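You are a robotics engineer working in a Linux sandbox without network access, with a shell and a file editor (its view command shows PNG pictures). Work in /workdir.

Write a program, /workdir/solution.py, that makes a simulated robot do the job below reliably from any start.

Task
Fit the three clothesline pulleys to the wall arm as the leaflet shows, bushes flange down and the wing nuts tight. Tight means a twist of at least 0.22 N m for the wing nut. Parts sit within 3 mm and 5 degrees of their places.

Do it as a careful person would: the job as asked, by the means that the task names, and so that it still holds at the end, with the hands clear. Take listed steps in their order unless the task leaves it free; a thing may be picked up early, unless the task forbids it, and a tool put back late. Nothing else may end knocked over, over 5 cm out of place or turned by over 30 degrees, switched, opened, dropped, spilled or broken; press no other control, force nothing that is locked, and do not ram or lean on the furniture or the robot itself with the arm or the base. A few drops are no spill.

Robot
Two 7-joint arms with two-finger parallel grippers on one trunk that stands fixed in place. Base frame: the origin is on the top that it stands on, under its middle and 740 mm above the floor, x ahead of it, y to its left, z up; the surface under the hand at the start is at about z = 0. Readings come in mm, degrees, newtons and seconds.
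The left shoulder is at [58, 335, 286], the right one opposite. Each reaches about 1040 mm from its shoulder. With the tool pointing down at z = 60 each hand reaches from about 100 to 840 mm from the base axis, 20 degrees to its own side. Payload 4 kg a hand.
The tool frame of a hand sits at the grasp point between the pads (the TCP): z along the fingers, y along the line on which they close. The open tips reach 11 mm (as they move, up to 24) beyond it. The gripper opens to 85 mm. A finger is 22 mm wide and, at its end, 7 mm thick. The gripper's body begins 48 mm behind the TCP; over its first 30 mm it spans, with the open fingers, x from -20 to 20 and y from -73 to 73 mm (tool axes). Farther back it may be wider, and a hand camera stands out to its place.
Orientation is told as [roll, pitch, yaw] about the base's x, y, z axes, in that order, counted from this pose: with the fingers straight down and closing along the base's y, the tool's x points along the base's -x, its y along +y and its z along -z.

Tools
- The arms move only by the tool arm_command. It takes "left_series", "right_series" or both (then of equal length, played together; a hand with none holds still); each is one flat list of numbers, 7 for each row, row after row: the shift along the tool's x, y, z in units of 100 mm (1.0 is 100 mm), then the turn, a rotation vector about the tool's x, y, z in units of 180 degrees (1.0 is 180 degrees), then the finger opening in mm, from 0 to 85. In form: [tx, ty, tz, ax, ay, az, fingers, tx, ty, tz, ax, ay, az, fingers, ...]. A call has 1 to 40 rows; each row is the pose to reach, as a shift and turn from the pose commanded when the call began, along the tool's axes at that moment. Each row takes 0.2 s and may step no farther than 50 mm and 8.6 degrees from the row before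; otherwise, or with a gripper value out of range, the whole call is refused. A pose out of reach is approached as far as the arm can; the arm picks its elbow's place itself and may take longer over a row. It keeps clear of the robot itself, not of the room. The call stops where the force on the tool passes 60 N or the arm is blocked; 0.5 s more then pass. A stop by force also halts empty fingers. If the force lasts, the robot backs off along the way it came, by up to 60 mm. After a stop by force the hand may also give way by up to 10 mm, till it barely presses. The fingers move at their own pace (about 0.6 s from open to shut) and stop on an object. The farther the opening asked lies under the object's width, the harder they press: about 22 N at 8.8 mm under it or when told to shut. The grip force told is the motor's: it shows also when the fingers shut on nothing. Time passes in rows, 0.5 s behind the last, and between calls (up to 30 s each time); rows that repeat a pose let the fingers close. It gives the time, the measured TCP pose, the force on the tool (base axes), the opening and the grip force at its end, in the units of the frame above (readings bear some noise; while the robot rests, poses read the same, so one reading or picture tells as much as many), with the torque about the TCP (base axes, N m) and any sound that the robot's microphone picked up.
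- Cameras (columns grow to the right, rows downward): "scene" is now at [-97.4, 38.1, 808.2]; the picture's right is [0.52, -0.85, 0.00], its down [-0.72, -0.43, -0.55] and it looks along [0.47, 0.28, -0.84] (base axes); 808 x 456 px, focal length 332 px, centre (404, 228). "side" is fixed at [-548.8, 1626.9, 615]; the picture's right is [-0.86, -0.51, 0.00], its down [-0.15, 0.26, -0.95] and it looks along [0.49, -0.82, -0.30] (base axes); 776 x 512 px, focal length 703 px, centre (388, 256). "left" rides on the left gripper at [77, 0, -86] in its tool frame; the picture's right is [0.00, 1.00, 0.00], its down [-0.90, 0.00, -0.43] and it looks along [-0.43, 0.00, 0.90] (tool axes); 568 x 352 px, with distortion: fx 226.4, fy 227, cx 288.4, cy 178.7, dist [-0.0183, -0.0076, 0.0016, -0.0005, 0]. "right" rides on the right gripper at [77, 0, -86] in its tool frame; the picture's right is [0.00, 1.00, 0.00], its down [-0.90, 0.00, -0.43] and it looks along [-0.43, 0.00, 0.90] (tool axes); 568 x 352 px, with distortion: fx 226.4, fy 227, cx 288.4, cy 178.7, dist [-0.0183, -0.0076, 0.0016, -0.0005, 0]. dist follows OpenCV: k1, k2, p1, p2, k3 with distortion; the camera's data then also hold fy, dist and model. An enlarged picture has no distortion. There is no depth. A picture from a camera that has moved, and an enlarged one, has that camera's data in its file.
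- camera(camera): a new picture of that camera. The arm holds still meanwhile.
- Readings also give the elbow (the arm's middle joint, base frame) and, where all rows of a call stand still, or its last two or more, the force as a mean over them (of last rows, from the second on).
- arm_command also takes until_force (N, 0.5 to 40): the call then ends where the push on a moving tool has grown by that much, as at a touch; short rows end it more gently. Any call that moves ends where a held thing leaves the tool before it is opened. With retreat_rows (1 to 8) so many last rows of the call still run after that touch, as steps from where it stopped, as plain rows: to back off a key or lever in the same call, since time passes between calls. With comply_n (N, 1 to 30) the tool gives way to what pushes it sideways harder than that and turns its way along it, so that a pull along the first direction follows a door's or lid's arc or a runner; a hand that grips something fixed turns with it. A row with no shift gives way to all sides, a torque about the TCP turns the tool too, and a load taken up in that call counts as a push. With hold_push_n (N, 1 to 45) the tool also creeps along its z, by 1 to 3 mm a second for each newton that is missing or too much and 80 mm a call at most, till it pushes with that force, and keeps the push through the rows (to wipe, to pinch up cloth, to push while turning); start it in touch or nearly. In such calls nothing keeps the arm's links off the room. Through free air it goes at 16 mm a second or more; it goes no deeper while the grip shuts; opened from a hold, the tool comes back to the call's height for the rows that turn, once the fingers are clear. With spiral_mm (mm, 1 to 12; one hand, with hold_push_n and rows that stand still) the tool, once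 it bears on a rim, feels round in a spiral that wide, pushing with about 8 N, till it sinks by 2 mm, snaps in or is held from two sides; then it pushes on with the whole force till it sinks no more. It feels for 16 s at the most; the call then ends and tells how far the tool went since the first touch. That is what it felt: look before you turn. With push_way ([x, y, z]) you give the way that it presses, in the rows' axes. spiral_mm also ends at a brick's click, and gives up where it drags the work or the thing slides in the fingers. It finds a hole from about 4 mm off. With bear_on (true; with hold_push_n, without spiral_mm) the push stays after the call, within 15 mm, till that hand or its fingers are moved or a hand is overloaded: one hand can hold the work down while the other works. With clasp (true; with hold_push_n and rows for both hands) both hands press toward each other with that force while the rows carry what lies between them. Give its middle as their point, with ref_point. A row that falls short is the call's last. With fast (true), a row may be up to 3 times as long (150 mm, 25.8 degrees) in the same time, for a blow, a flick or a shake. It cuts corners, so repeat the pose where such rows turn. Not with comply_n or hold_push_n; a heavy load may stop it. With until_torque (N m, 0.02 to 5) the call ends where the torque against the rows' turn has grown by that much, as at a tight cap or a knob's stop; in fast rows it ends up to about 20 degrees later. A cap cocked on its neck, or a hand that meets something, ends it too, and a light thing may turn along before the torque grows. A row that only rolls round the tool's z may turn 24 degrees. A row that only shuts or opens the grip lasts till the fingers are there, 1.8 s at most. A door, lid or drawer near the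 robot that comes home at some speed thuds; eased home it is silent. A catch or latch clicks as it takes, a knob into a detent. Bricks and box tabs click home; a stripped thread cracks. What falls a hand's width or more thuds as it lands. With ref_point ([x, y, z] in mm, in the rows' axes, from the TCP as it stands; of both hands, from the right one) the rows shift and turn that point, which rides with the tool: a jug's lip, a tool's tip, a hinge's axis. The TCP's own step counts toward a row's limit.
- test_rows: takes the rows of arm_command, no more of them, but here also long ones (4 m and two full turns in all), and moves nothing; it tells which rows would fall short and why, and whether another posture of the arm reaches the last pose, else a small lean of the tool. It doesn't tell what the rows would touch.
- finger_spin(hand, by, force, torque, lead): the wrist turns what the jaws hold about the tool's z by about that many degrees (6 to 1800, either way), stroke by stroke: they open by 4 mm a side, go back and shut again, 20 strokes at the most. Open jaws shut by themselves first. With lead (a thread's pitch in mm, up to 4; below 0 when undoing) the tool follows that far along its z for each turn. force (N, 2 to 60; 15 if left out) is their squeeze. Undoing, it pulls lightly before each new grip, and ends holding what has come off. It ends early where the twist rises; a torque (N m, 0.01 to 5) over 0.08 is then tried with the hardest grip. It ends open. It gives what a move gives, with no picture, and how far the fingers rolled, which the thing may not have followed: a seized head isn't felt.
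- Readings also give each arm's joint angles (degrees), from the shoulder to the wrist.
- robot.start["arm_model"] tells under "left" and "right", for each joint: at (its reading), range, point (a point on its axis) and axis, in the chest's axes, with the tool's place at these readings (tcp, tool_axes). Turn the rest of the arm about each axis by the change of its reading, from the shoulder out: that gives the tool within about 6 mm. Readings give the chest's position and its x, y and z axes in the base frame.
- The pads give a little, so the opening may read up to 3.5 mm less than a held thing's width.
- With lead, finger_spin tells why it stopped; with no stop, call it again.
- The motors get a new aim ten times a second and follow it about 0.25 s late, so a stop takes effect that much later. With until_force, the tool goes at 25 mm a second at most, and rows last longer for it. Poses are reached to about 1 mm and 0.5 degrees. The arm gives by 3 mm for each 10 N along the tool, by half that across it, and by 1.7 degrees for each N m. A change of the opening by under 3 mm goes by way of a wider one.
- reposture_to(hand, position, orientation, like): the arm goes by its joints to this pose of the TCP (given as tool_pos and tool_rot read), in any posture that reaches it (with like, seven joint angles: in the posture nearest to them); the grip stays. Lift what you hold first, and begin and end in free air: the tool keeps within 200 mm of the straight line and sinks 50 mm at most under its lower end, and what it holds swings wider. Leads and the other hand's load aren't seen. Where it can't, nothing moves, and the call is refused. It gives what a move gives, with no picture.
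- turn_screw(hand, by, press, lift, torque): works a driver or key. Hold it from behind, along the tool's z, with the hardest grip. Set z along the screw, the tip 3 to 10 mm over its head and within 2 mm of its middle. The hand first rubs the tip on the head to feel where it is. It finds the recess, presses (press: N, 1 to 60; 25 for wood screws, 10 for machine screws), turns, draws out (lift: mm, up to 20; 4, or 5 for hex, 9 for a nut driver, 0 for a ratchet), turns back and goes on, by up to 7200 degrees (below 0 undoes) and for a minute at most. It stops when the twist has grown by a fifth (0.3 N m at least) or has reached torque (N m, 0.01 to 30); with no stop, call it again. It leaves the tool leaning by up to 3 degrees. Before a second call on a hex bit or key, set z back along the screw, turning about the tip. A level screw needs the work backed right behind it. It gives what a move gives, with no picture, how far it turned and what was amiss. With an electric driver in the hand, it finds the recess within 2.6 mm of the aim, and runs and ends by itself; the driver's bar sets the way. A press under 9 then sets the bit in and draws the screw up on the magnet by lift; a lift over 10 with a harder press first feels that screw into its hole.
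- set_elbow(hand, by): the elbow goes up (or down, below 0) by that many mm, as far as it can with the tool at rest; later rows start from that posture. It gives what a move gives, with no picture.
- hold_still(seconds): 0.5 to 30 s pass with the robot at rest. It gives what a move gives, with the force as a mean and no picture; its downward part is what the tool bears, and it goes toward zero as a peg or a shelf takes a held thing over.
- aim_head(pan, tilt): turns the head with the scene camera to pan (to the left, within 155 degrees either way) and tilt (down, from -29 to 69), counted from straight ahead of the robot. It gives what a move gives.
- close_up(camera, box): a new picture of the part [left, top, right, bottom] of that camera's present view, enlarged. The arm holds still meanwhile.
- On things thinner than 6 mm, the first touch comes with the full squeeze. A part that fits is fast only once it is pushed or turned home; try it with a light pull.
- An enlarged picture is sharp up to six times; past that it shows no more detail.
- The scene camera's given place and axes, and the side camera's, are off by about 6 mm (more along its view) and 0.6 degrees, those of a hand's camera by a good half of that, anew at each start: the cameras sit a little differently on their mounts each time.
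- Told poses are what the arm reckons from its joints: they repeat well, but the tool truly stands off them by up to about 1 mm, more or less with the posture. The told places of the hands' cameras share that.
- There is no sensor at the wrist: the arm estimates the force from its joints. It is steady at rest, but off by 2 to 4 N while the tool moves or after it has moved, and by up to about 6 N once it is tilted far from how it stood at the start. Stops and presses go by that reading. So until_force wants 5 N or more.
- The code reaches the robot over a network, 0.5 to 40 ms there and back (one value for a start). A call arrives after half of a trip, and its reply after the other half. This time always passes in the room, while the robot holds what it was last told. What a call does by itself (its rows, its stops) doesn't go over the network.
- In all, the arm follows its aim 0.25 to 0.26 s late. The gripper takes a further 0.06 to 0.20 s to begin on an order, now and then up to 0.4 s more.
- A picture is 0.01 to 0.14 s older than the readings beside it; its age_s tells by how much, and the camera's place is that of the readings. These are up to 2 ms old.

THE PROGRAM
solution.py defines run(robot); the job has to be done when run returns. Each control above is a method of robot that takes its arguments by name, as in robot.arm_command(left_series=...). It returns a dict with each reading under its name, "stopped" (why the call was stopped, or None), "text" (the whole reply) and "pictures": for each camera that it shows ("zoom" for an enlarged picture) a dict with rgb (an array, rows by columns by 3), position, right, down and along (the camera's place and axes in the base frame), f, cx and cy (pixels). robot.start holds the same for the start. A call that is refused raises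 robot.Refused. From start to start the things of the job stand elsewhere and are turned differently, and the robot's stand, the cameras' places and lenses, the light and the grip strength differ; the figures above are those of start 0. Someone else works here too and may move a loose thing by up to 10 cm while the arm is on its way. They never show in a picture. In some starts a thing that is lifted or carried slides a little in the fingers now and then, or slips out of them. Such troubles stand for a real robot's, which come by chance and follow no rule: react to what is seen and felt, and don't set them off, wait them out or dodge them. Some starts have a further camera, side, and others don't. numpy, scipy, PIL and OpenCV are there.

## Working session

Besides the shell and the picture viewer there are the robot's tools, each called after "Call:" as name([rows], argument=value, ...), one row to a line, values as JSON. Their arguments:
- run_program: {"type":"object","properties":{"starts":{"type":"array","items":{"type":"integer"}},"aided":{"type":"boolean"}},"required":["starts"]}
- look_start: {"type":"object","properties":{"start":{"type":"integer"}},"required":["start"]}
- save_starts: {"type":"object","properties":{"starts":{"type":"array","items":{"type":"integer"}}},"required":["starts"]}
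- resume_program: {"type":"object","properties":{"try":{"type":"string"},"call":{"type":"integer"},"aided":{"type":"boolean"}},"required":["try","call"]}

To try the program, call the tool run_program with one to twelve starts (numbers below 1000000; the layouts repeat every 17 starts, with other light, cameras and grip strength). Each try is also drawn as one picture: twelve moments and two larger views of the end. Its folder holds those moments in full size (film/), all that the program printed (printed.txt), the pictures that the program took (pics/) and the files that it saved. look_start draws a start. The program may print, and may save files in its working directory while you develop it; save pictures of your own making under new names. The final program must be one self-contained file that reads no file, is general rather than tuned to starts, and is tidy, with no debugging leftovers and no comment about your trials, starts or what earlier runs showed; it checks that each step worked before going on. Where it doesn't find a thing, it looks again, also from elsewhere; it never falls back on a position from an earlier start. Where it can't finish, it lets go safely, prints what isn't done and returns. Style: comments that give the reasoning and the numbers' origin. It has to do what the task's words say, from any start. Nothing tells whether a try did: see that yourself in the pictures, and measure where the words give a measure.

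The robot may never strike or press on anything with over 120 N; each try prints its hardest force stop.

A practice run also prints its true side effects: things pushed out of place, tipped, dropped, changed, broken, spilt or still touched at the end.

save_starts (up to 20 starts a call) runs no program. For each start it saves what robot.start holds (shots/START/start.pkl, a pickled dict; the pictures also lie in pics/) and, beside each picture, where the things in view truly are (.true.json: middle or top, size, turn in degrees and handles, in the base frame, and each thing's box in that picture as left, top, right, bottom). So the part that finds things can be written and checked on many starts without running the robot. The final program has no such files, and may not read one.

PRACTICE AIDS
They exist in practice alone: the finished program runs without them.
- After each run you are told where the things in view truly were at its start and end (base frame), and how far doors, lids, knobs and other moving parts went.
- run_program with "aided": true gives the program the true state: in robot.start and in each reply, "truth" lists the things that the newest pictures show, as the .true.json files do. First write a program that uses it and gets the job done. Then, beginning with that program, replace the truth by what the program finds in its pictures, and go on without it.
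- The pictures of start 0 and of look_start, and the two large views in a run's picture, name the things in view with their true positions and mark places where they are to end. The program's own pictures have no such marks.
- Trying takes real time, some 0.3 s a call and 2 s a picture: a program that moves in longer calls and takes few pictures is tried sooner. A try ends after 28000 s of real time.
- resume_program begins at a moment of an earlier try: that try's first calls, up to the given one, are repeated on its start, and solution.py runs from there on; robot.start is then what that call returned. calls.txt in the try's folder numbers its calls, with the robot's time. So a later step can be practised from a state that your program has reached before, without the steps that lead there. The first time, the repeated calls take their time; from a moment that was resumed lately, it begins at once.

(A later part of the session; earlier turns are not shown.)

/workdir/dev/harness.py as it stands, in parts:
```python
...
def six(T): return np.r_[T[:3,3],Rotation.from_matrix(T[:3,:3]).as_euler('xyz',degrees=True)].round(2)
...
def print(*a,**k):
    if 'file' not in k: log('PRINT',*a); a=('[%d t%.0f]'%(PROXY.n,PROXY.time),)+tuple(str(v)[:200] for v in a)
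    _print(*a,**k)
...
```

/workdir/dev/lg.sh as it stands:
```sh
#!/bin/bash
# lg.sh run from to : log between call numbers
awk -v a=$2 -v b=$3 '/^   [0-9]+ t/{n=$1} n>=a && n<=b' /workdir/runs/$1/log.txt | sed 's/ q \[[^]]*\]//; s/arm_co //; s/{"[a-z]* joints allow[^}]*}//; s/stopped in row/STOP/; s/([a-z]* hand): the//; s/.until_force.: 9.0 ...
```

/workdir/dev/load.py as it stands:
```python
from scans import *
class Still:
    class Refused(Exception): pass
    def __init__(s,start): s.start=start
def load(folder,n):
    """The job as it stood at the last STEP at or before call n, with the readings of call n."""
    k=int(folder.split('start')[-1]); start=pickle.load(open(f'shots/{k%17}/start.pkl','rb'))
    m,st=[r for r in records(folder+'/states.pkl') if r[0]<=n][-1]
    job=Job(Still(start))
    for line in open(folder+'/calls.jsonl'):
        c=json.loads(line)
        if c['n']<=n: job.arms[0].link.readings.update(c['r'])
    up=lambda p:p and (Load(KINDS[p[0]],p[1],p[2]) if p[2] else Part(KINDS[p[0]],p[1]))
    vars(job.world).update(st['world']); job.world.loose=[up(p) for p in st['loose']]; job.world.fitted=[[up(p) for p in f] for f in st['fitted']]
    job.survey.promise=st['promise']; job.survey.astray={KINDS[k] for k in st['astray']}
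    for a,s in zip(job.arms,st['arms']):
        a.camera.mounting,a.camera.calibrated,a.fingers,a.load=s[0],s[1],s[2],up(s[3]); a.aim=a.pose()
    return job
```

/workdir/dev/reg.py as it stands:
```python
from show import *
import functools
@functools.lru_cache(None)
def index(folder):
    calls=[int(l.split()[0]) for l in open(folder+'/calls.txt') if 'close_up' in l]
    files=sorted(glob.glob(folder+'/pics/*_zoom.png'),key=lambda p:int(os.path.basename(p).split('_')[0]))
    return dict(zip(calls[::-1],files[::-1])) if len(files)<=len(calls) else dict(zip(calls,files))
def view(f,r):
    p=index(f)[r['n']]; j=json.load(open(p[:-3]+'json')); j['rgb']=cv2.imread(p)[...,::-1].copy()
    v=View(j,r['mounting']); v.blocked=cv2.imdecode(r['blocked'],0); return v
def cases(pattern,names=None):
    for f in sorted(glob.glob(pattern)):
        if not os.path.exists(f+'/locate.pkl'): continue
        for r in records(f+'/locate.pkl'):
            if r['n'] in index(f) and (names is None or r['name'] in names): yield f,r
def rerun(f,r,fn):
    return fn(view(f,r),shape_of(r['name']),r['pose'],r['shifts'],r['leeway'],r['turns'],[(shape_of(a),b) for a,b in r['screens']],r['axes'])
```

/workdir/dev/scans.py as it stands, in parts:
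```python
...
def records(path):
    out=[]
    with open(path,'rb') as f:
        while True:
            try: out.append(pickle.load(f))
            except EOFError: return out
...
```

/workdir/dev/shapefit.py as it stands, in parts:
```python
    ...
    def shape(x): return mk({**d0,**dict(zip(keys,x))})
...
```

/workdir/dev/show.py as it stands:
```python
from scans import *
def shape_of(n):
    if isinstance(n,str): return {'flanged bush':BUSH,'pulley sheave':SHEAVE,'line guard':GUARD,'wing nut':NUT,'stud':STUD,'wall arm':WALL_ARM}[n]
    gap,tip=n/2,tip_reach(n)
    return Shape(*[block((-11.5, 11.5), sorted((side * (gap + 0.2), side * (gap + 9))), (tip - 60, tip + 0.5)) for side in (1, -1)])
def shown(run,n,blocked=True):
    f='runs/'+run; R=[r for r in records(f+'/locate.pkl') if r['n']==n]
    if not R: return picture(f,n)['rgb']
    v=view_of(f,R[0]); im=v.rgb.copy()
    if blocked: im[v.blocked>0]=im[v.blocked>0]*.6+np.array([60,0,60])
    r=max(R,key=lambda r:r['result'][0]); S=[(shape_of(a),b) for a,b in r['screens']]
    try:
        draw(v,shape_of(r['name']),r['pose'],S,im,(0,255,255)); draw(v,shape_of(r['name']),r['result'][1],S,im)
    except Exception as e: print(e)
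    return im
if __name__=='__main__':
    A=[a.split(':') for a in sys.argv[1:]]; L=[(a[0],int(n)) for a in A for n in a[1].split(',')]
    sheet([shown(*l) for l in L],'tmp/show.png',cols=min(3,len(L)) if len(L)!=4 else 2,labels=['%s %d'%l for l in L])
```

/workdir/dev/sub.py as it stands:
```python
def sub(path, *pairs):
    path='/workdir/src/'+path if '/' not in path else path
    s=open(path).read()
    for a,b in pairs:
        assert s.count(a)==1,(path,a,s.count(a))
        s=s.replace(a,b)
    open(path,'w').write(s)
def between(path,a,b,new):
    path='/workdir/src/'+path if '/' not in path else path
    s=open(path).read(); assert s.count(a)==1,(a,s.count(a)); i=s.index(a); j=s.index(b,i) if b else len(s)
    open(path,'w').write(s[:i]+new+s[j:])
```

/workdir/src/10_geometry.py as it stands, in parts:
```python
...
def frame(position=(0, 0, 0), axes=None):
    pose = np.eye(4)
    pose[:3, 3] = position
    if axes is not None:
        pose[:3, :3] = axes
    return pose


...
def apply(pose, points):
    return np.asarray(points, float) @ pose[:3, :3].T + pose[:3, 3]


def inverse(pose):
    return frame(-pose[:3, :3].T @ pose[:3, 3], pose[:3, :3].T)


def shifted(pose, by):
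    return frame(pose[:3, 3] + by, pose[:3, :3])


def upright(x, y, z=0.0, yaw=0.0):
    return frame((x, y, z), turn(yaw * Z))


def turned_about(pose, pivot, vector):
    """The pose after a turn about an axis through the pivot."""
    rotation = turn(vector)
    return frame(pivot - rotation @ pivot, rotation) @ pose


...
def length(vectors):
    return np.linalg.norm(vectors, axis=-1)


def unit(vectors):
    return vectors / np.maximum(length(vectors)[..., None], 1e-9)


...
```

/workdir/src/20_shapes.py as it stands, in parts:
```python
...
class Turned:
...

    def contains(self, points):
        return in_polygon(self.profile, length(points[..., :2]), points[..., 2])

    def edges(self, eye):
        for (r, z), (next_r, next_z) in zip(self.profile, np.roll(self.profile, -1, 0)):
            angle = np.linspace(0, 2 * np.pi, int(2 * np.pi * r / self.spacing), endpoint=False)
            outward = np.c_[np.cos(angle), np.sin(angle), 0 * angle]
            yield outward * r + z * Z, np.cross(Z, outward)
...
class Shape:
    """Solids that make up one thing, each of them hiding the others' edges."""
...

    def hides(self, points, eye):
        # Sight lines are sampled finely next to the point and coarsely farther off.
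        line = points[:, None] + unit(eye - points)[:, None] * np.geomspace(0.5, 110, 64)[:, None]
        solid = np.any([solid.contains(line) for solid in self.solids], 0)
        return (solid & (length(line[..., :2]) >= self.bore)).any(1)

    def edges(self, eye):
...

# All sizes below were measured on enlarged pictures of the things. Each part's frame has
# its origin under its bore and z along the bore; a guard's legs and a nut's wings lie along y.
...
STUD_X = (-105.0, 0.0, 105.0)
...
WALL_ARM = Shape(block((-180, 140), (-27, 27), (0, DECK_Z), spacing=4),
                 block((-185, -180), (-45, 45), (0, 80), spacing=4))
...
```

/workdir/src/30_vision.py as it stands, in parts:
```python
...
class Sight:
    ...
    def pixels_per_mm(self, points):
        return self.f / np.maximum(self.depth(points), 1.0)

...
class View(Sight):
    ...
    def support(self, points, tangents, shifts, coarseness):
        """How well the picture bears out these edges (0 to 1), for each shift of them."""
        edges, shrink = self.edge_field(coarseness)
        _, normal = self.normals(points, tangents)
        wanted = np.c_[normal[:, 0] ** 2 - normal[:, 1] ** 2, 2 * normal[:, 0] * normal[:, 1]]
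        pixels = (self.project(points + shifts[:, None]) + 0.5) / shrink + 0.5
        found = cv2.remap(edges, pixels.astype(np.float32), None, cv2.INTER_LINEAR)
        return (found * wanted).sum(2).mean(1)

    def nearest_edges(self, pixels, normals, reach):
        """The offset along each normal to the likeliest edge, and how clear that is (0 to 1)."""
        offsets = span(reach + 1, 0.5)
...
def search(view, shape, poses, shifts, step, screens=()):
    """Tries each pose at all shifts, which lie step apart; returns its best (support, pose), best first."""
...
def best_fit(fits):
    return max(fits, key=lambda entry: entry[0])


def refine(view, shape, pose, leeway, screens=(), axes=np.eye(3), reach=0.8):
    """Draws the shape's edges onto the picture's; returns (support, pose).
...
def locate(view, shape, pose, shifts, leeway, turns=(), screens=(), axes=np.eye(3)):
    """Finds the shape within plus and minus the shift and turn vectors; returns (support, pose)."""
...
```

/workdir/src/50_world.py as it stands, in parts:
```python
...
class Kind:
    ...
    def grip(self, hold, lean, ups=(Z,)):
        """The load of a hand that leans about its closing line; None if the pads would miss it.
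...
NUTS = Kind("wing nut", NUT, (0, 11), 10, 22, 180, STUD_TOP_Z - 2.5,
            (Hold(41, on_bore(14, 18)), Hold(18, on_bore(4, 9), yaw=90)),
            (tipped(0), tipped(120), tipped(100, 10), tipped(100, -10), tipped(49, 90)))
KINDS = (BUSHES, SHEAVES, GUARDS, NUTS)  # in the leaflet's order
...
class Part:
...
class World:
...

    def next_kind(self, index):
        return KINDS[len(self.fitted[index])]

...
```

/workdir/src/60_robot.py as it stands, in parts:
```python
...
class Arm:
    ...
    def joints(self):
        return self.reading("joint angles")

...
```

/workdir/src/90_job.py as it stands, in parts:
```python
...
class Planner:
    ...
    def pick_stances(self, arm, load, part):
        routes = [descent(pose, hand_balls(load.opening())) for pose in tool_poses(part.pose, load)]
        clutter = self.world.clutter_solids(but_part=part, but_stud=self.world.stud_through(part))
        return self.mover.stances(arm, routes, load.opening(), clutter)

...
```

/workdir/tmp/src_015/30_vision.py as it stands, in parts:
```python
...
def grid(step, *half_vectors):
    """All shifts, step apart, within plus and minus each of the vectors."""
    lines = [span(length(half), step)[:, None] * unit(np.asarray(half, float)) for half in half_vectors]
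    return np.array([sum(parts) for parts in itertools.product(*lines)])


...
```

```bash
cd /workdir/dev && python3 - <<'E'
from sub import *
between('30_vision.py','def locate(','def find_outline','''def locate(view, shape, pose, shifts, leeway, turns=(), screens=(), axes=np.eye(3)):
    """Finds the shape within plus and minus the shift and turn vectors; returns (support, pose)."""
    def search_round(pose, shifts, turns, step):
        vectors = grid(np.degrees(1.5 * step / shape.radius), *turns)
        poses = [turned_about(pose, apply(pose, shape.middle), vector) for vector in vectors]
        return search(view, shape, poses, grid(step, *shifts), step, screens)

    # Any coarser, and the shape's edges would blur into each other and into its shadow.
    step = max(min(length(shifts[0]) / 8, shape.radius / 14), 1 / view.pixels_per_mm(pose[:3, 3]))
    near = [unit(half) * step * 4 / 3 for half in shifts], [unit(half) * np.degrees(step / shape.radius) for half in turns]
    _, pose = best_fit(search_round(rough, *near, step / 3)[0] for _, rough in search_round(pose, shifts, turns, step)[:3])
    return refine(view, shape, pose, leeway, screens, axes, reach=max(0.8, step * 2 / 3))


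''')
E
cd /workdir; grep -n "211\.\|find_leaning" runs/016_start15/log.txt | head -12 | cut -c1-150; grep -B7 "wing nut\[211. 164" runs/016_start15/log.txt | head -9 | cut -c1-150; python3 dev/show.py 016_start13:467,633,773 016_start15:483,564,770
```

```text
60:   28 t46 repost l 0  [313.3, 211.6, 380.1] [-0.1, 0.2, 95.2] F [0.9, -0.6, -0.3] T -0.06 op 85.1 q [25 -5  0 98  0 87 60]  
165:  locate stud 0.63 [ 260.7  211.4    0.    -0.    -0.2 -169.7] moved [-5.2 -1.2  0. ] true [179.0, 195.0] z0.0 yaw -169.0 tilt 0 0.1s
182:   77 t97 arm_co l 9  [259.7, 211.0, 89.8] [0.0, 5.1, -34.8] F [-1.2, -0.1, -0.4] T 0.09 op 14.7 q [  77   28   62  139  -38   39 -130]  {"left jo
188:  locate flanged bush 0.83 [ 259.9  211.8   15.9   -0.    -0.3 -169.9] moved [-0.8 -0.3 -0.1] true [259.0, 210.0] z16.0 yaw 143.0 tilt 0 0.1s
206:  locate line guard 0.70 [ 550.2 -211.8   -5.3    0.    -0.4   15.4] moved [10.4 -3.2 -5.3] true [544.0, -212.0] z0.0 yaw 15.0 tilt 0 0.2s
312:MAKE_ROOM right stance(left [257. 211.  42. 180.   5.  -4.] q[ 33.   6.   0. 141.  -4.  38. -26.] cost 2.8)
317:  travel -> stance(left [257. 211.  42. 180.   5.  -4.] q[ 33.   6.   0. 141.  -4.  38. -26.] cost 2.8) 0.0s
445:  travel -> stance(right [ 258.  211.   39.  180.    0. -169.] q[ 66.  48.  -0.  66.   0.  66. 125.] cost 0.0) 0.0s
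473:   240 t379 arm_co r 22 {'until_force': 9.0} [260.4, 211.2, 44.8] [-0.3, 0.8, 11.1] F [-0.8, -0.6, 1.5] T 0.02 op 63.1 q [ 68  52  -3  75   2  53 
477:  travel -> stance(right [ 260.  211.   41. -180.   -1. -169.] q[ 66.  49.   0.  64.  -1.  68. 126.] cost 0.0) 0.0s
489:   250 t392 arm_co r 22 {'until_force': 9.0} [260.6, 211.1, 44.8] [-0.3, 0.8, 11.1] F [-1.8, -1.0, 2.6] T -0.09 op 63.1 q [ 68  52  -3  76   2  53
494:  locate line guard 0.78 [ 260.7  210.9    9.2   -0.     0.5 -168.8] moved [1.  0.8 0.6] true [261.0, 211.0] z9.0 yaw -169.0 tilt 0 1.7s
   496 t835 close_up {'camera': 'right', 'box': [78, 178, 241, 279]}
  locate wing nut 0.13 [188.3 165.8   0.   -0.    0.    5. ] moved [-16.7   6.3   0. ] true [157.0, 192.0] z45.0 yaw -80.0 tilt 0 0.3s
  locate wing nut 0.30 [209.8 177.   12.4 180.   60.  102. ] moved [14.  17.4  0. ] true [157.0, 192.0] z45.0 yaw -80.0 tilt 0 0.4s
  locate wing nut 0.13 [220.6 152.    9.6 135.5  75.9 -67. ] moved [26.1 -7.5 -0. ] true [157.0, 192.0] z45.0 yaw -80.0 tilt 0 0.4s
  locate wing nut 0.12 [ 194.   183.1    9.6 -135.4   75.9  168. ] moved [-0.5 23.5  0. ] true [157.0, 192.0] z45.0 yaw -80.0 tilt 0 0.4s
  locate wing nut 0.39 [ 217.1  166.6    7.2   48.8   -0.  -169.1] moved [20.2  7.  -0. ] true [157.0, 192.0] z45.0 yaw -80.0 tilt 0 0.4s
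  find_leaning -> (0.56, [211.06 163.66  28.18 136.12  -8.12   2.09]) 17.3s
  identify -> wing nut[211. 164.  28.   2.] tilt 136 19.1s
--
```

View /workdir/tmp/show.png

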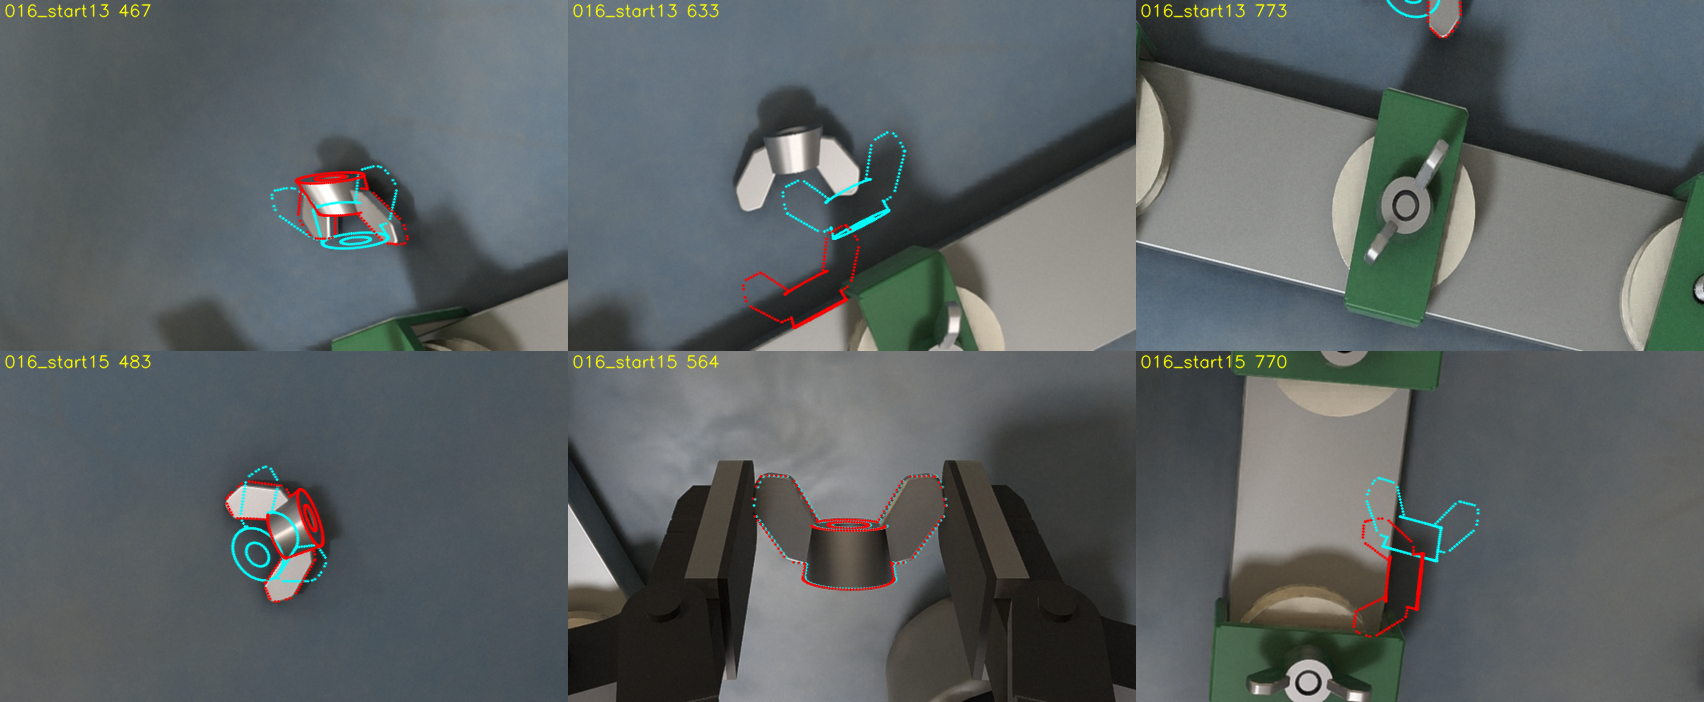

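```bash
cd /workdir; grep -n "travel ->\|^TRAVEL" runs/016_start15/log.txt | awk -F: '$1>0' | grep -A1 -B1 "36[67]. -28" | cut -c1-150 | head -14; cat > dev/t22.py <<'E'
from load import *
job=load('runs/016_start15',463); a=job.arms[1]; w=job.world
part=min(w.loose,key=lambda p:length(p.pose[:2,3]-(366,-288))); part.pose=upright(366.7,-287.3,0,-39.6)
for s in job.planner.pick_stances(a,NUTS.grip(NUTS.holds[0],5),part)+job.planner.pick_stances(a,NUTS.grip(NUTS.holds[0],-5),part): print(six(s.pose).round(),s.joints.round(),s.cost)
print(a.joints())
E
python3 dev/t22.py
```

```text
802:TRAVEL 2 stances
805:  travel -> stance(right [ 366. -286.   30. -180.   -5.  -50.] q[ 13.  17.   0. 130.   9.  31. -70.] cost 0.0) 0.0s
811:TRAVEL 1 stances
813:  travel -> stance(right [ 366. -288.   30. -180.   -5.  140.] q[  4.  20.   0. 124.  -6.  39. 140.] cost 0.0) 0.0s
819:TRAVEL 3 stances
--
845:TRAVEL 2 stances
847:  travel -> stance(right [ 367. -289.   30. -180.   -0.  -40.] q[  8.  18.   0. 127.   0.  34. -47.] cost 0.0) 0.0s
858:TRAVEL 4 stances
[ 368. -288.   30.  180.   -5.  140.] [  4.  20.   0. 124.  -5.  39. 140.] 0.0
[ 368. -288.   30.  180.    5.  -40.] [  4.  20.   0. 124.  -5.  39. -40.] 0.0
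[-37.7  33.5 -58.3 122.6  33.8  46.8  98.9]
```

```bash
cd /workdir; sed -n 800,846p runs/016_start15/log.txt | grep -v close_up | cut -c1-190; cat > dev/dev.py <<'E'
import json,glob,sys,numpy as np
n=0
for f in sorted(glob.glob(sys.argv[1]+'/calls.jsonl')):
    for l in open(f):
        c=json.loads(l)
        if c['name']=='reposture_to' and not c['r']['stopped']:
            n+=1; q=np.array(c['r'][c['args']['hand']+'_joint angles']); k=np.array(c['args']['like'])
            if abs(q-k).max()>12: print(f[5:-12],c['n'],c['args']['hand'],k.round(),q.round())
print(n)
E
python3 dev/dev.py 'runs/016_*' | tail -40
```

```text
PICK (right, load(w41 lean 5), 1.00) wing nut[ 366. -287.    0.  -50.] tilt 0
   450 t712 arm_co r 1  [-14.8, 93.4, 380.0] [0.2, 0.1, -80.0] F [0.5, -1.1, 0.1] T -0.05 op 55.7 q [97 16 -4 74  1 90 -1]  {"right joints allow a turn about the tool's z of": [180.0, -220.0
TRAVEL 2 stances
   451 t715 repost r 0  [298.9, -6.2, 229.8] [2.3, 3.0, -156.5] F [-2.0, 1.0, -0.7] T 0.02 op 55.7 q [ 54  16  -2 102   5  60 -36]  
   452 t718 repost r 0  [365.6, -285.7, 116.1] [0.0, 4.8, 129.7] F [-0.6, 0.4, -1.2] T 0.01 op 55.7 q [ 12  17   0 130   8  31 -70]  
  travel -> stance(right [ 366. -286.   30. -180.   -5.  -50.] q[ 13.  17.   0. 130.   9.  31. -70.] cost 0.0) 0.0s
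  locate wing nut 0.75 [ 365.2 -287.     0.2   -0.     0.2  -39.6] moved [-1.2 -0.2  0.2] true [366.0, -288.0] z0.0 yaw -130.0 tilt 0 0.2s
  identify -> wing nut[ 365. -287.    0.  -40.] tilt 0 0.3s
SCAN right
TRAVEL 1 stances
   456 t730 repost r 0  [366.2, -287.6, 116.7] [0.0, 5.0, -39.8] F [-0.6, 0.7, 0.0] T 0.06 op 55.7 q [  4  20   0 124  -5  39 140]  
  travel -> stance(right [ 366. -288.   30. -180.   -5.  140.] q[  4.  20.   0. 124.  -6.  39. 140.] cost 0.0) 0.0s
  locate wing nut 0.72 [ 366.6 -288.6    0.2    0.    -0.2  -39.4] moved [ 1.6 -1.7  0.2] true [366.0, -288.0] z0.0 yaw -130.0 tilt 0 0.2s
  identify -> wing nut[ 367. -289.    0.  -39.] tilt 0 0.2s
SCAN right
TRAVEL 3 stances
   460 t733 repost r 0  [366.5, -287.5, 176.3] [0.0, 5.0, -39.8] F [-0.4, 0.4, -0.6] T -0.04 op 55.7 q [  4  13  -1 119  -4  52 139]  
   461 t736 repost r 0  [367.2, -289.1, 116.4] [-0.2, 5.0, -39.2] F [0.1, -0.3, -1.2] T -0.04 op 55.7 q [-38  34 -58 123  34  47  99]  
  travel -> stance(right [ 368. -289.   30.  180.   -5.  141.] q[-39.  32. -60. 124.  33.  47.  99.] cost 5.1) 0.0s
  locate wing nut 0.71 [ 366.7 -287.3    0.2    0.    -0.2  -39.6] moved [0.2 1.3 0.2] true [366.0, -288.0] z0.0 yaw -130.0 tilt 0 0.2s
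  identify -> wing nut[ 367. -287.    0.  -40.] tilt 0 0.2s
SCAN right
TRAVEL 1 stances
   465 t741 repost r 0  [367.7, -288.1, 175.9] [0.0, 4.9, -39.8] F [-0.3, -0.3, -0.3] T -0.05 op 55.7 q [  4  13   0 119  -4  51 139]  
   466 t742 repost r 0  [367.5, -287.9, 116.0] [0.0, 4.9, -39.8] F [-0.7, -0.8, 1.0] T 0.01 op 55.7 q [  5  20   1 124  -6  39 141]  
  travel -> stance(right [ 368. -288.   30.  180.   -5.  140.] q[  4.  20.  -0. 124.  -5.  39. 140.] cost 0.0) 0.0s
  locate wing nut 0.74 [ 366.5 -288.5    0.2    0.    -0.2  -39.5] moved [-0.2 -1.3  0.2] true [366.0, -288.0] z0.0 yaw -130.0 tilt 0 0.2s
  identify -> wing nut[ 367. -289.    0.  -40.] tilt 0 0.2s
SCAN right
PRINT Trying anew: the place is not where it is seen from afar.
STEP at call 469 real 1191 cpu 70 [3, 4, 3] [array([ 4.8,  2.5, -0.5]), array([-5.7,  0.3, -6.2])] loose 2
SEARCH wing nut
BEST_SHIFT
  best_shift -> arr(3,) 0.0s
PAIRING wing nut
  pairing -> (wing nut[ 367. -289.    0.  -40.] tilt 0, 2, (right, load(w41 lean 0), 0.00), (right, load(w41 lean 0), 0.00)) 0.6s
PICK (right, load(w41 lean 0), 0.00) wing nut[ 367. -289.    0.  -40.] tilt 0
TRAVEL 2 stances
   470 t754 repost r 0  [366.4, -288.8, 115.4] [-0.1, 0.2, 140.7] F [-0.7, 0.2, -0.5] T 0.06 op 55.7 q [ 10  18   2 128  -1  34 -46]  
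016_start4 593 left [ 26.   1.   0. 120.  -0.  59.  88.] [ 46.   1.  20. 120.  -0.  59.  89.]
016_start4 945 left [ 35.  -1.  -1. 109.  -0.  71.  37.] [ 18.  -0. -18. 109.   0.  71.  38.]
016_start5 448 right [ 125.   -2.    5.  130.   10.   75. -106.] [ 111.   -1.   -8.  130.   10.   75. -106.]
654
```

```bash
cd /workdir; dev/lg.sh 016_start4 939 962 200 | grep -v "identify"; dev/lg.sh 016_start13 126 140 170 | grep -v "identify\|travel\|TRAVEL"
```

```text
 939 t1299 l 5 [281.9,434.8,115.0] [-0.2,0.3,-158.9] F [-0.4,-0.5,1.3] T 0.18 op 56.1 
STEP at call 939 real 2359 cpu 89 [4,3,4] [array([-2.3,-2.4,1.9]),array([-1.4,5.7,0.9])] loose 1
MEASURE_WALL_ARM
TRAVEL 277 stances 
 940 t1304 repost l 0 [339.8,330.2,380.1] [-0.1,0.1,-119.9] F [-0.6,0.5,0.9] T 0.26 op 56.1 
 travel -> stance(left [340. 330. 380. 180. 0. 60.] q[ -0. -5. 0. 98. 0. 87. -60.] cost 95.2) 0.0s
 find_deck -> (0.87720126,[375.76 324.68 0. 0. 0. -48.5 ]) 0.2s
 locate wall arm 0.32 [372.2 332.7 -0.1 -0. -0. -47.9] moved [11.5 -8.7 -0.1] true [368.0,340.0] z0.0 yaw 132.0 tilt 0 0.3s
 locate wall arm 0.61 [366.5 338.6 -0.3 0. 0. 132.2] moved [ 2.1 0.6 -0.3] true [368.0,340.0] z0.0 yaw 132.0 tilt 0 0.3s
STEP at call 942 real 2367 cpu 91 [4,3,4] [array([-2.3,-2.4,1.9]),array([-1.4,5.7,0.9])] loose 1
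SEARCH wing nut
BEST_SHIFT
 best_shift -> arr(3,) 0.0s
PAIRING wing nut
 pairing -> (wing nut[ 40. -201. 0. -51.] tilt 0,1,(left,load(w41 lean 5),1.00),(left,load(w41 lean 5),1.00)) 0.3s
PICK (left,load(w41 lean 5),1.00) wing nut[ 40. -201. 0. -51.] tilt 0
 943 t1308 l 1 [340.0,330.4,379.8] [-0.1,0.0,-120.0] F [-0.3,0.3,1.5] T 0.27 op 54.8 
TRAVEL 2 stances
MAKE_ROOM right stance(left [ 39. -200. 30. 180. 5. 129.] q[ 94. 38. 0. 89. 5. 49. 134.] cost 3.1)
 944 t1309 repost r 0 [240.4,-115.7,380.1] [-0.1,0.1,-129.8] F [-1.3,-0.1,0.3] T 0.14 op 77.3 
 make_room -> (arr(7,),arr(7,),arr(7,)) 0.2s
 945 t1315 repost l 0 [295.7,158.8,297.2] [-0.2,0.0,106.9] F [-0.2,0.1,0.5] T 0.17 op 55.2 
 946 t1320 repost l 0 [145.5,63.0,219.6] [0.2,-0.1,-26.5] F [0.9,0.4,1.0] T 0.19 op 55.2 
 947 t1323 repost l 0 [39.6,-199.9,116.6] [0.3,-4.9,-51.3] F [0.0,0.5,-0.8] T 0.37 op 55.2 
 travel -> stance(left [ 39. -200. 30. 180. 5. 129.] q[ 94. 38. 0. 89. 5. 49. 134.] cost 3.1) 0.2s
 locate wing nut 0.66 [ 42.3 -210.6 -0.4 0. -0. -95.1] moved [ 2.3 -10.1 -0.4] true [42.0,-210.0] z0.0 yaw -5.0 tilt 0 0.3s
SCAN left
TRAVEL ()
PRINT Trying anew: no posture with a free way to it reaches the place.
STEP at call 950 real 2386 cpu 92 [4,3,4] [array([-2.3,-2.4,1.9]),array([-1.4,5.7,0.9])] loose 1
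SEARCH wing nut
BEST_SHIFT
 best_shift -> arr(3,) 0.0s
PAIRING wing nut
 pairing -> (wing nut[ 42. -210. 0. -95.] tilt 0,1,(left,load(w41 lean 17),11.56),(left,load(w41 lean 17),11.56)) 0.3s
PICK (left,load(w41 lean 17),11.56) wing nut[ 42. -210. 0. -95.] tilt 0
TRAVEL 1 stances
MAKE_ROOM right stance(left [ 42. -206. 29. 180. 17. 85.] q[ 61. 41. -47. 103. 51. 39. 141.] cost 3.0)
 951 t1326 repost r 0 [317.3,-23.4,379.9] [-0.1,-0.2,-129.7] F [-1.2,0.5,2.2] T -0.09 op 77.3 
 make_room -> (arr(7,),arr(7,),arr(7,)) 0.0s
 952 t1327 repost l 0 [40.2,-199.8,176.9] [0.2,-4.9,-51.2] F [-0.8,0.6,-0.4] T 0.32 op 55.2 
 953 t1330 repost l 0 [43.0,-206.3,117.4] [-0.1,-17.0,-95.0] F [-0.7,0.7,0.3] T 0.25 op 55.2 
 travel -> stance(left [ 42. -206. 29. 180. 17. 85.] q[ 61. 41. -47. 103. 51. 39. 141.] cost 3.0) 0.0s
 locate wing nut 0.64 [ 42. -210.7 -0.4 0. -0. -95.2] moved [-0.1 -0.6 -0.4] true [42.0,-210.0] z0.0 yaw -5.0 tilt 0 0.3s
SCAN left
 957 t1336 l 19 {f} [42.1,-206.3,28.9] [-0.2,-17.0,-95.0] F [-0.7,0.9,1.2] T 0.46 op 54.8 
 958 t1338 l 1 [42.2,-206.4,29.8] [-0.1,-17.0,-95.0] F [-0.6,1.9,0.8] T 0.45 op 40.3 
 959 t1340 l 9 [42.7,-206.2,126.0] [-0.1,-17.0,-95.0] F [0.3,-0.4,-0.3] T 0.06 op 40.3 
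MOUNT left 1
TRAVEL 12 stances
MAKE_ROOM right stance(left [355. 354. 82. 180. 17. -18.] q[ -2. 22. -0. 123. 7. 52. 14.] cost 0.0)
 960 t1341 repost r 0 [317.3,-23.8,380.2] [-0.1,-0.1,-129.8] F [-0.1,1.2,1.5] T 0.12 op 77.3 
 make_room -> (arr(7,),arr(7,),arr(7,)) 0.1s
 961 t1345 repost l 0 [147.0,63.8,220.0] [0.0,0.0,-31.7] F [0.2,0.5,-0.2] T 0.21 op 40.3 
 962 t1352 repost l 0 [312.7,368.0,125.3] [0.1,-16.9,162.3] F [1.8,0.9,0.0] T 0.42 op 40.3 
 travel -> stance(left [355. 354. 82. 180. 17. -18.] q[ -2. 22. -0. 123. 7. 52. 14.] cost 0.0) 0.8s
 locate flanged bush 0.83 [287.5 3. 15.9 0.4 -0.1 -90.8] moved [ 0.5 -0.2 -0.1] true [286.0,2.0] z16.0 yaw 71.0 tilt 0 0.1s
 inspect_stud -> True 0.1s
STEP at call 127 real 320 cpu 24 [1,1,1] [array([1.9,0.6,0.8]),array([-1.4,3.1,-3.4])] loose 9
SEARCH sheave
PAIRING sheave
 pairing -> (sheave[415. 307. 0. 134.] tilt 0,1,(left,load(w48 lean 0),0.00),(left,load(w48 lean 0),0.00)) 2.0s
PICK (left,load(w48 lean 0),0.00) sheave[415. 307. 0. 134.] tilt 0
 128 t201 l 1 [289.8,6.1,120.4] [-0.8,-25.2,-132.6] F [1.0,-0.8,-0.7] T -0.03 op 62.0 
 129 t204 repost l 0 [415.4,307.4,114.2] [0.1,-0.1,-151.3] F [0.6,-0.3,-1.8] T 0.06 op 62.0 
 locate pulley sheave 0.86 [415.1 308.6 0. -0. -0.1 -0. ] moved [-0.1 1.9 0. ] true [414.0,308.0] z0.0 yaw -105.0 tilt 0 0.1s
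SCAN left
 133 t210 l 20 {f} [415.5,308.2,30.1] [-0.1,-0.2,-150.8] F [1.3,-0.9,0.9] T 0.04 op 62.0 STOP 20 force on the tool changed by as much as was asked; the commanded pose now
LOSE sheave[415. 309. 0. -16.] tilt 0
PRINT Trying anew: the fingers met something above the sheave.
 134 t212 l 8 [414.5,308.8,114.2] [0.1,-0.1,-150.8] F [1.6,-0.5,-0.9] T 0.14 op 62.0 
STEP at call 134 real 339 cpu 26 [1,1,1] [array([1.9,0.6,0.8]),array([-1.4,3.1,-3.4])] loose 8
MEASURE_WALL_ARM
 135 t217 repost l 0 [239.7,115.9,380.2] [0.0,0.2,-169.8] F [1.2,-0.1,-0.7] T 0.01 op 62.0 
 find_deck -> (0.9487947,[287.25 106.63 0. 0. 0. -89.5 ]) 0.1s
 locate wall arm 0.83 [284.9 129.2 0. -0. 0. -89. ] moved [-2. 0. 0.] true [283.0,130.0] z0.0 yaw -89.0 tilt 0 0.1s
 locate wall arm 0.68 [284.9 124. 0. -0. -0. 91. ] moved [-2.3 -0.1 0. ] true [283.0,130.0] z0.0 yaw -89.0 tilt 0 0.1s
STEP at call 137 real 348 cpu 28 [1,1,1] [array([1.9,0.6,0.8]),array([-1.4,3.1,-3.4])] loose 8
SEARCH sheave
 138 t224 repost l 0 [314.1,211.7,380.3] [0.3,0.0,155.3] F [0.7,-0.5,-0.5] T 0.12 op 62.0 
SCAN left
 clue sheave 1.35 [376. 360.]
```

```bash
cd /workdir/dev && cp -r ../src ../tmp/src_016 && python3 - <<'E'
from sub import *
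sub('30_vision.py',('''        found = cv2.remap(edges, pixels.astype(np.float32), None, cv2.INTER_LINEAR)
        return (found * wanted).sum(2).mean(1)
''','''        found = cv2.remap(edges, pixels.astype(np.float32), None, cv2.INTER_LINEAR)
        # Each way that edges run counts about the same, or any long line would bear out much.
        weight = 1 / (0.1 + (wanted @ wanted.T > 0.8).mean(1))
        return (found * wanted).sum(2) @ weight / weight.sum()
'''))
sub('20_shapes.py',('''# All sizes below were''','''class Placed:
    """A shape at a pose, as one solid of a greater shape."""

    def __init__(self, shape, pose):
        self.shape, self.pose = shape, pose
        self.corners = apply(pose, shape.corners)

    def contains(self, points):
        return self.shape.contains(apply(inverse(self.pose), points))

    def edges(self, eye):
        points, tangents = self.shape.edges(apply(inverse(self.pose), eye))
        yield apply(self.pose, points[::4]), tangents[::4] @ self.pose[:3, :3].T


# All sizes below were'''),('''    def hides(self, points, eye):
        # Sight lines are sampled finely next to the point and coarsely farther off.
        line = points[:, None] + unit(eye - points)[:, None] * np.geomspace(0.5, 110, 64)[:, None]
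        solid = np.any([solid.contains(line) for solid in self.solids], 0)
        return (solid & (length(line[..., :2]) >= self.bore)).any(1)
''','''    def contains(self, points):
        return np.any([solid.contains(points) for solid in self.solids], 0) & (length(points[..., :2]) >= self.bore)

    def hides(self, points, eye):
        # Sight lines are sampled finely next to the point and coarsely farther off.
        return self.contains(points[:, None] + unit(eye - points)[:, None] * np.geomspace(0.5, 110, 64)[:, None]).any(1)
'''))
sub('50_world.py',('''    def next_kind(self, index):''','''    def assembly(self):
        """The shape of the wall arm with all that is fitted to it."""
        return Shape(*WALL_ARM.solids, *[Placed(part.kind.shape, shifted(part.pose, x * X))
                                         for x, parts in zip(STUD_X, self.fitted) for part in parts])

    def next_kind(self, index):'''))
E
cd /workdir; cat > dev/t23.py <<'E'
# wall arm overviews: wide search with the assembly, both ways round
from reg import *
import re
for f in sorted(glob.glob('runs/016_*')+glob.glob('runs/015_*')):
    S=records(f+'/states.pkl') if os.path.exists(f+'/states.pkl') else []
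    R=[r for r in records(f+'/locate.pkl') if r['name']=='wall arm' and r['leeway'][0]==9]
    T={}
    for l in open(f+'/calls.jsonl'):
        c=json.loads(l)
        for t in c['r'].get('truth') or []:
            if t['name']=='wall arm': T[c['n']]=t
    for r in R[::2][:8]:
        if r['n'] not in index(f) or r['n'] not in T: continue
        w=World(); st=[s for m,s in S if m<=r['n']]
        if st: w.fitted=[[Part(KINDS[p[0]],p[1]) for p in ff] for ff in st[-1]['fitted']]
        elif r['n']>30: continue
        v=view(f,r); t=T[r['n']]; true=upright(*t['centre'][:2],0,t['yaw'])@frame((22.5,0,0)); t0=time.process_time(); out=[]
        for way in sorted((r['pose'],r['pose']@upright(-40,0,0,180)),key=lambda p:-p[:3,0]@true[:3,0]):
            ax=way[:3,:3]; s,p=locate(v,w.assembly(),way,(48*ax[:,0],12*ax[:,1]),(9,9,.5,.1,.1,2)); out+=[round(float(s),2),(inverse(true)@p)[:2,3].round(1)]
        print(f[5:],r['n'],[len(x) for x in w.fitted],*out,'%.1fs'%(time.process_time()-t0))
E
python3 dev/t23.py
```

```text
015_start0 16 [0, 0, 0] 0.81 [-0.7 -2.7] 0.41 [-39.   -2.7] 0.1s
015_start0 298 [3, 4, 3] 0.56 [ 2.  -0.5] 0.4 [ 1.7 -0.5] 3.3s
015_start0 321 [3, 4, 3] 0.54 [ 1.7 -0. ] 0.4 [ 1.5 -0.1] 3.3s
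015_start0 445 [3, 4, 4] 0.5 [0.3 0.7] 0.29 [0.  1.1] 3.9s
015_start0 451 [3, 4, 4] 0.4 [-1.3  1.3] 0.25 [-1.3  1.2] 3.7s
015_start0 514 [3, 4, 4] 0.49 [1.  0.2] 0.32 [0.9 0.6] 3.8s
015_start0 592 [4, 4, 4] 0.46 [-0.1 -0. ] 0.2 [-58.4  10.1] 4.4s
015_start0 631 [4, 4, 4] 0.46 [-0.3 -0.3] 0.18 [-67.    9.6] 4.4s
015_start10 14 [0, 0, 0] 0.54 [-0.6  1.1] 0.37 [-29.   -0.2] 0.2s
015_start10 345 [3, 4, 3] 0.39 [-2.1  0.6] 0.3 [-2.4  0.3] 3.3s
015_start10 349 [3, 4, 3] 0.36 [-0.6  0.2] 0.18 [-79.7  14.9] 3.3s
015_start10 356 [3, 4, 3] 0.51 [0.9 0. ] 0.48 [0.6 0. ] 3.0s
015_start10 359 [3, 4, 3] 0.45 [ 0.9 -0.1] 0.45 [ 0.5 -0.3] 3.4s
015_start10 362 [3, 4, 3] 0.49 [ 0.9 -0.3] 0.41 [ 0.8 -0.4] 3.3s
015_start10 417 [3, 4, 3] 0.46 [0.1 0. ] 0.44 [-0.1 -0.1] 3.3s
015_start10 501 [4, 4, 3] 0.42 [-0.6 -0.2] 0.35 [-0.8 -0.2] 3.8s
015_start13 16 [0, 0, 0] 0.79 [-0.6  0.1] 0.5 [-42.4   0.1] 0.1s
015_start4 16 [0, 0, 0] 0.69 [4.6 2.5] 0.41 [-55.2   2.9] 0.2s
015_start4 322 [4, 3, 3] 0.44 [2.  1.6] 0.29 [-25.9   6.3] 3.3s
015_start4 325 [4, 3, 3] 0.47 [1.8 1.4] 0.38 [2.8 1.8] 3.5s
015_start4 384 [4, 3, 3] 0.5 [0.7 2.1] 0.32 [3.  2.3] 3.2s
015_start5 14 [0, 0, 0] 0.64 [-7.7  0.3] 0.5 [-49.1   0.4] 0.1s
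015_start5 394 [3, 4, 3] 0.57 [-2.1 -0.9] 0.46 [-1.9 -0.8] 2.8s
015_start5 555 [4, 4, 3] 0.55 [-0.6  0.8] 0.32 [-1.3  0.4] 3.2s
015_start5 558 [4, 4, 3] 0.53 [-1.6  0.9] 0.26 [-23.7   1.7] 2.7s
015_start9 15 [0, 0, 0] 0.8 [-2.1 -1.3] 0.47 [-41.8  -1.9] 0.1s
015_start9 123 [0, 1, 1] 0.64 [1.  1.3] 0.38 [-1.1  1.2] 0.4s
016_start10 14 [0, 0, 0] 0.55 [-0.7  0.8] 0.33 [-41.2   0.4] 0.1s
016_start10 89 [1, 0, 0] 0.48 [-1.5  1.6] 0.24 [1.4 1.7] 0.2s
016_start10 298 [3, 3, 3] 0.48 [ 0.  -2.3] 0.43 [-0.  -2.3] 2.2s
016_start10 442 [4, 3, 3] 0.55 [-1.3 -2.2] 0.41 [-1.4 -2.1] 2.7s
016_start10 596 [4, 3, 4] 0.49 [-1.3 -1.8] 0.42 [-1.3 -1.9] 3.1s
016_start13 14 [0, 0, 0] 0.79 [-0.8 -0.1] 0.52 [-41.9  -0.1] 0.1s
016_start13 137 [1, 1, 1] 0.63 [1.  1.8] 0.47 [-1.7  1.8] 0.5s
016_start13 452 [3, 4, 3] 0.53 [0.7 1.4] 0.44 [0.8 1.5] 2.9s
016_start13 619 [4, 4, 3] 0.44 [0.8 0.1] 0.2 [-82.6   0.2] 4.0s
016_start13 622 [4, 4, 3] 0.51 [0.6 0.5] 0.37 [0.6 0.7] 3.8s
016_start13 629 [4, 4, 3] 0.52 [0.7 0.7] 0.37 [0.8 0.8] 3.9s
016_start13 638 [4, 4, 3] 0.53 [1.  2.2] 0.38 [1.  2.3] 3.6s
016_start13 645 [4, 4, 3] 0.44 [0.9 2.6] 0.35 [0.7 2.9] 3.9s
016_start15 30 [0, 0, 0] 0.63 [-7.8 -0.1] 0.47 [-48.5   1.4] 0.2s
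016_start15 449 [3, 4, 3] 0.54 [-1.2 -0.3] 0.43 [-1.2 -0.3] 3.1s
016_start15 740 [4, 4, 3] 0.55 [1.  1.6] 0.4 [1.1 1.6] 3.8s
016_start15 744 [4, 4, 3] 0.54 [-1.2 -0. ] 0.4 [-1.   0.1] 3.7s
016_start15 749 [4, 4, 3] 0.46 [-0.3  1.9] 0.24 [-19.2   2. ] 3.9s
016_start15 763 [4, 4, 3] 0.44 [-0.2 -3.1] 0.27 [-29.6  -2.5] 3.8s
016_start15 778 [4, 4, 3] 0.43 [-0.4 -3.1] 0.22 [-37.8  -1.9] 3.8s
016_start15 816 [4, 4, 3] 0.5 [-1.  -2.6] 0.39 [-1.1 -2.6] 4.0s
016_start4 16 [0, 0, 0] 0.68 [4.4 2.6] 0.42 [-55.4   3. ] 0.2s
016_start4 91 [1, 0, 0] 0.6 [-1.1  2.3] 0.26 [-27.5   2.2] 0.3s
016_start4 271 [3, 3, 2] 0.61 [-1.7  3.4] 0.36 [-1.6  3.1] 2.2s
016_start4 315 [3, 3, 2] 0.56 [1.6 0.9] 0.37 [1.8 1. ] 2.3s
016_start4 369 [3, 3, 3] 0.5 [0.1 3.1] 0.29 [-14.1   2.7] 2.9s
016_start4 379 [3, 3, 3] 0.43 [0.  3.6] 0.27 [-105.1    2.3] 2.6s
016_start4 382 [3, 3, 3] 0.55 [-0.5  2.7] 0.46 [-0.5  2.6] 2.8s
016_start4 577 [4, 3, 3] 0.47 [4.2 1.2] 0.24 [-21.6   4.2] 3.4s
016_start5 14 [0, 0, 0] 0.62 [-7.9  0.4] 0.5 [-49.3   0.6] 0.1s
016_start5 133 [1, 1, 0] 0.62 [-0.7  1.6] 0.26 [-14.3   2.1] 0.5s
016_start5 257 [1, 2, 1] 0.61 [-2.6  1.2] 0.47 [-3.1  1.3] 0.8s
016_start5 307 [2, 2, 1] 0.67 [-3.7 -0.2] 0.41 [-3.9 -0.1] 1.1s
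016_start5 334 [2, 2, 1] 0.66 [-3.4 -0.4] 0.4 [-3.4 -0.3] 1.1s
016_start5 362 [2, 2, 1] 0.65 [-3.6 -0.2] 0.4 [-3.6 -0.1] 1.1s
016_start5 401 [2, 2, 1] 0.67 [-3.5 -0.3] 0.4 [-3.8 -0.2] 1.1s
016_start5 436 [2, 2, 1] 0.68 [-2.8  1. ] 0.45 [-3.3  1.2] 1.0s
016_start9 14 [0, 0, 0] 0.82 [ 1.4 -1.2] 0.74 [-37.5  -1.5] 0.1s
016_start9 411 [4, 3, 3] 0.41 [1.1 1.1] 0.29 [0.9 1.1] 3.1s
016_start9 551 [4, 4, 3] 0.5 [-0.9 -0.4] 0.32 [-0.8 -0.5] 3.8s
```

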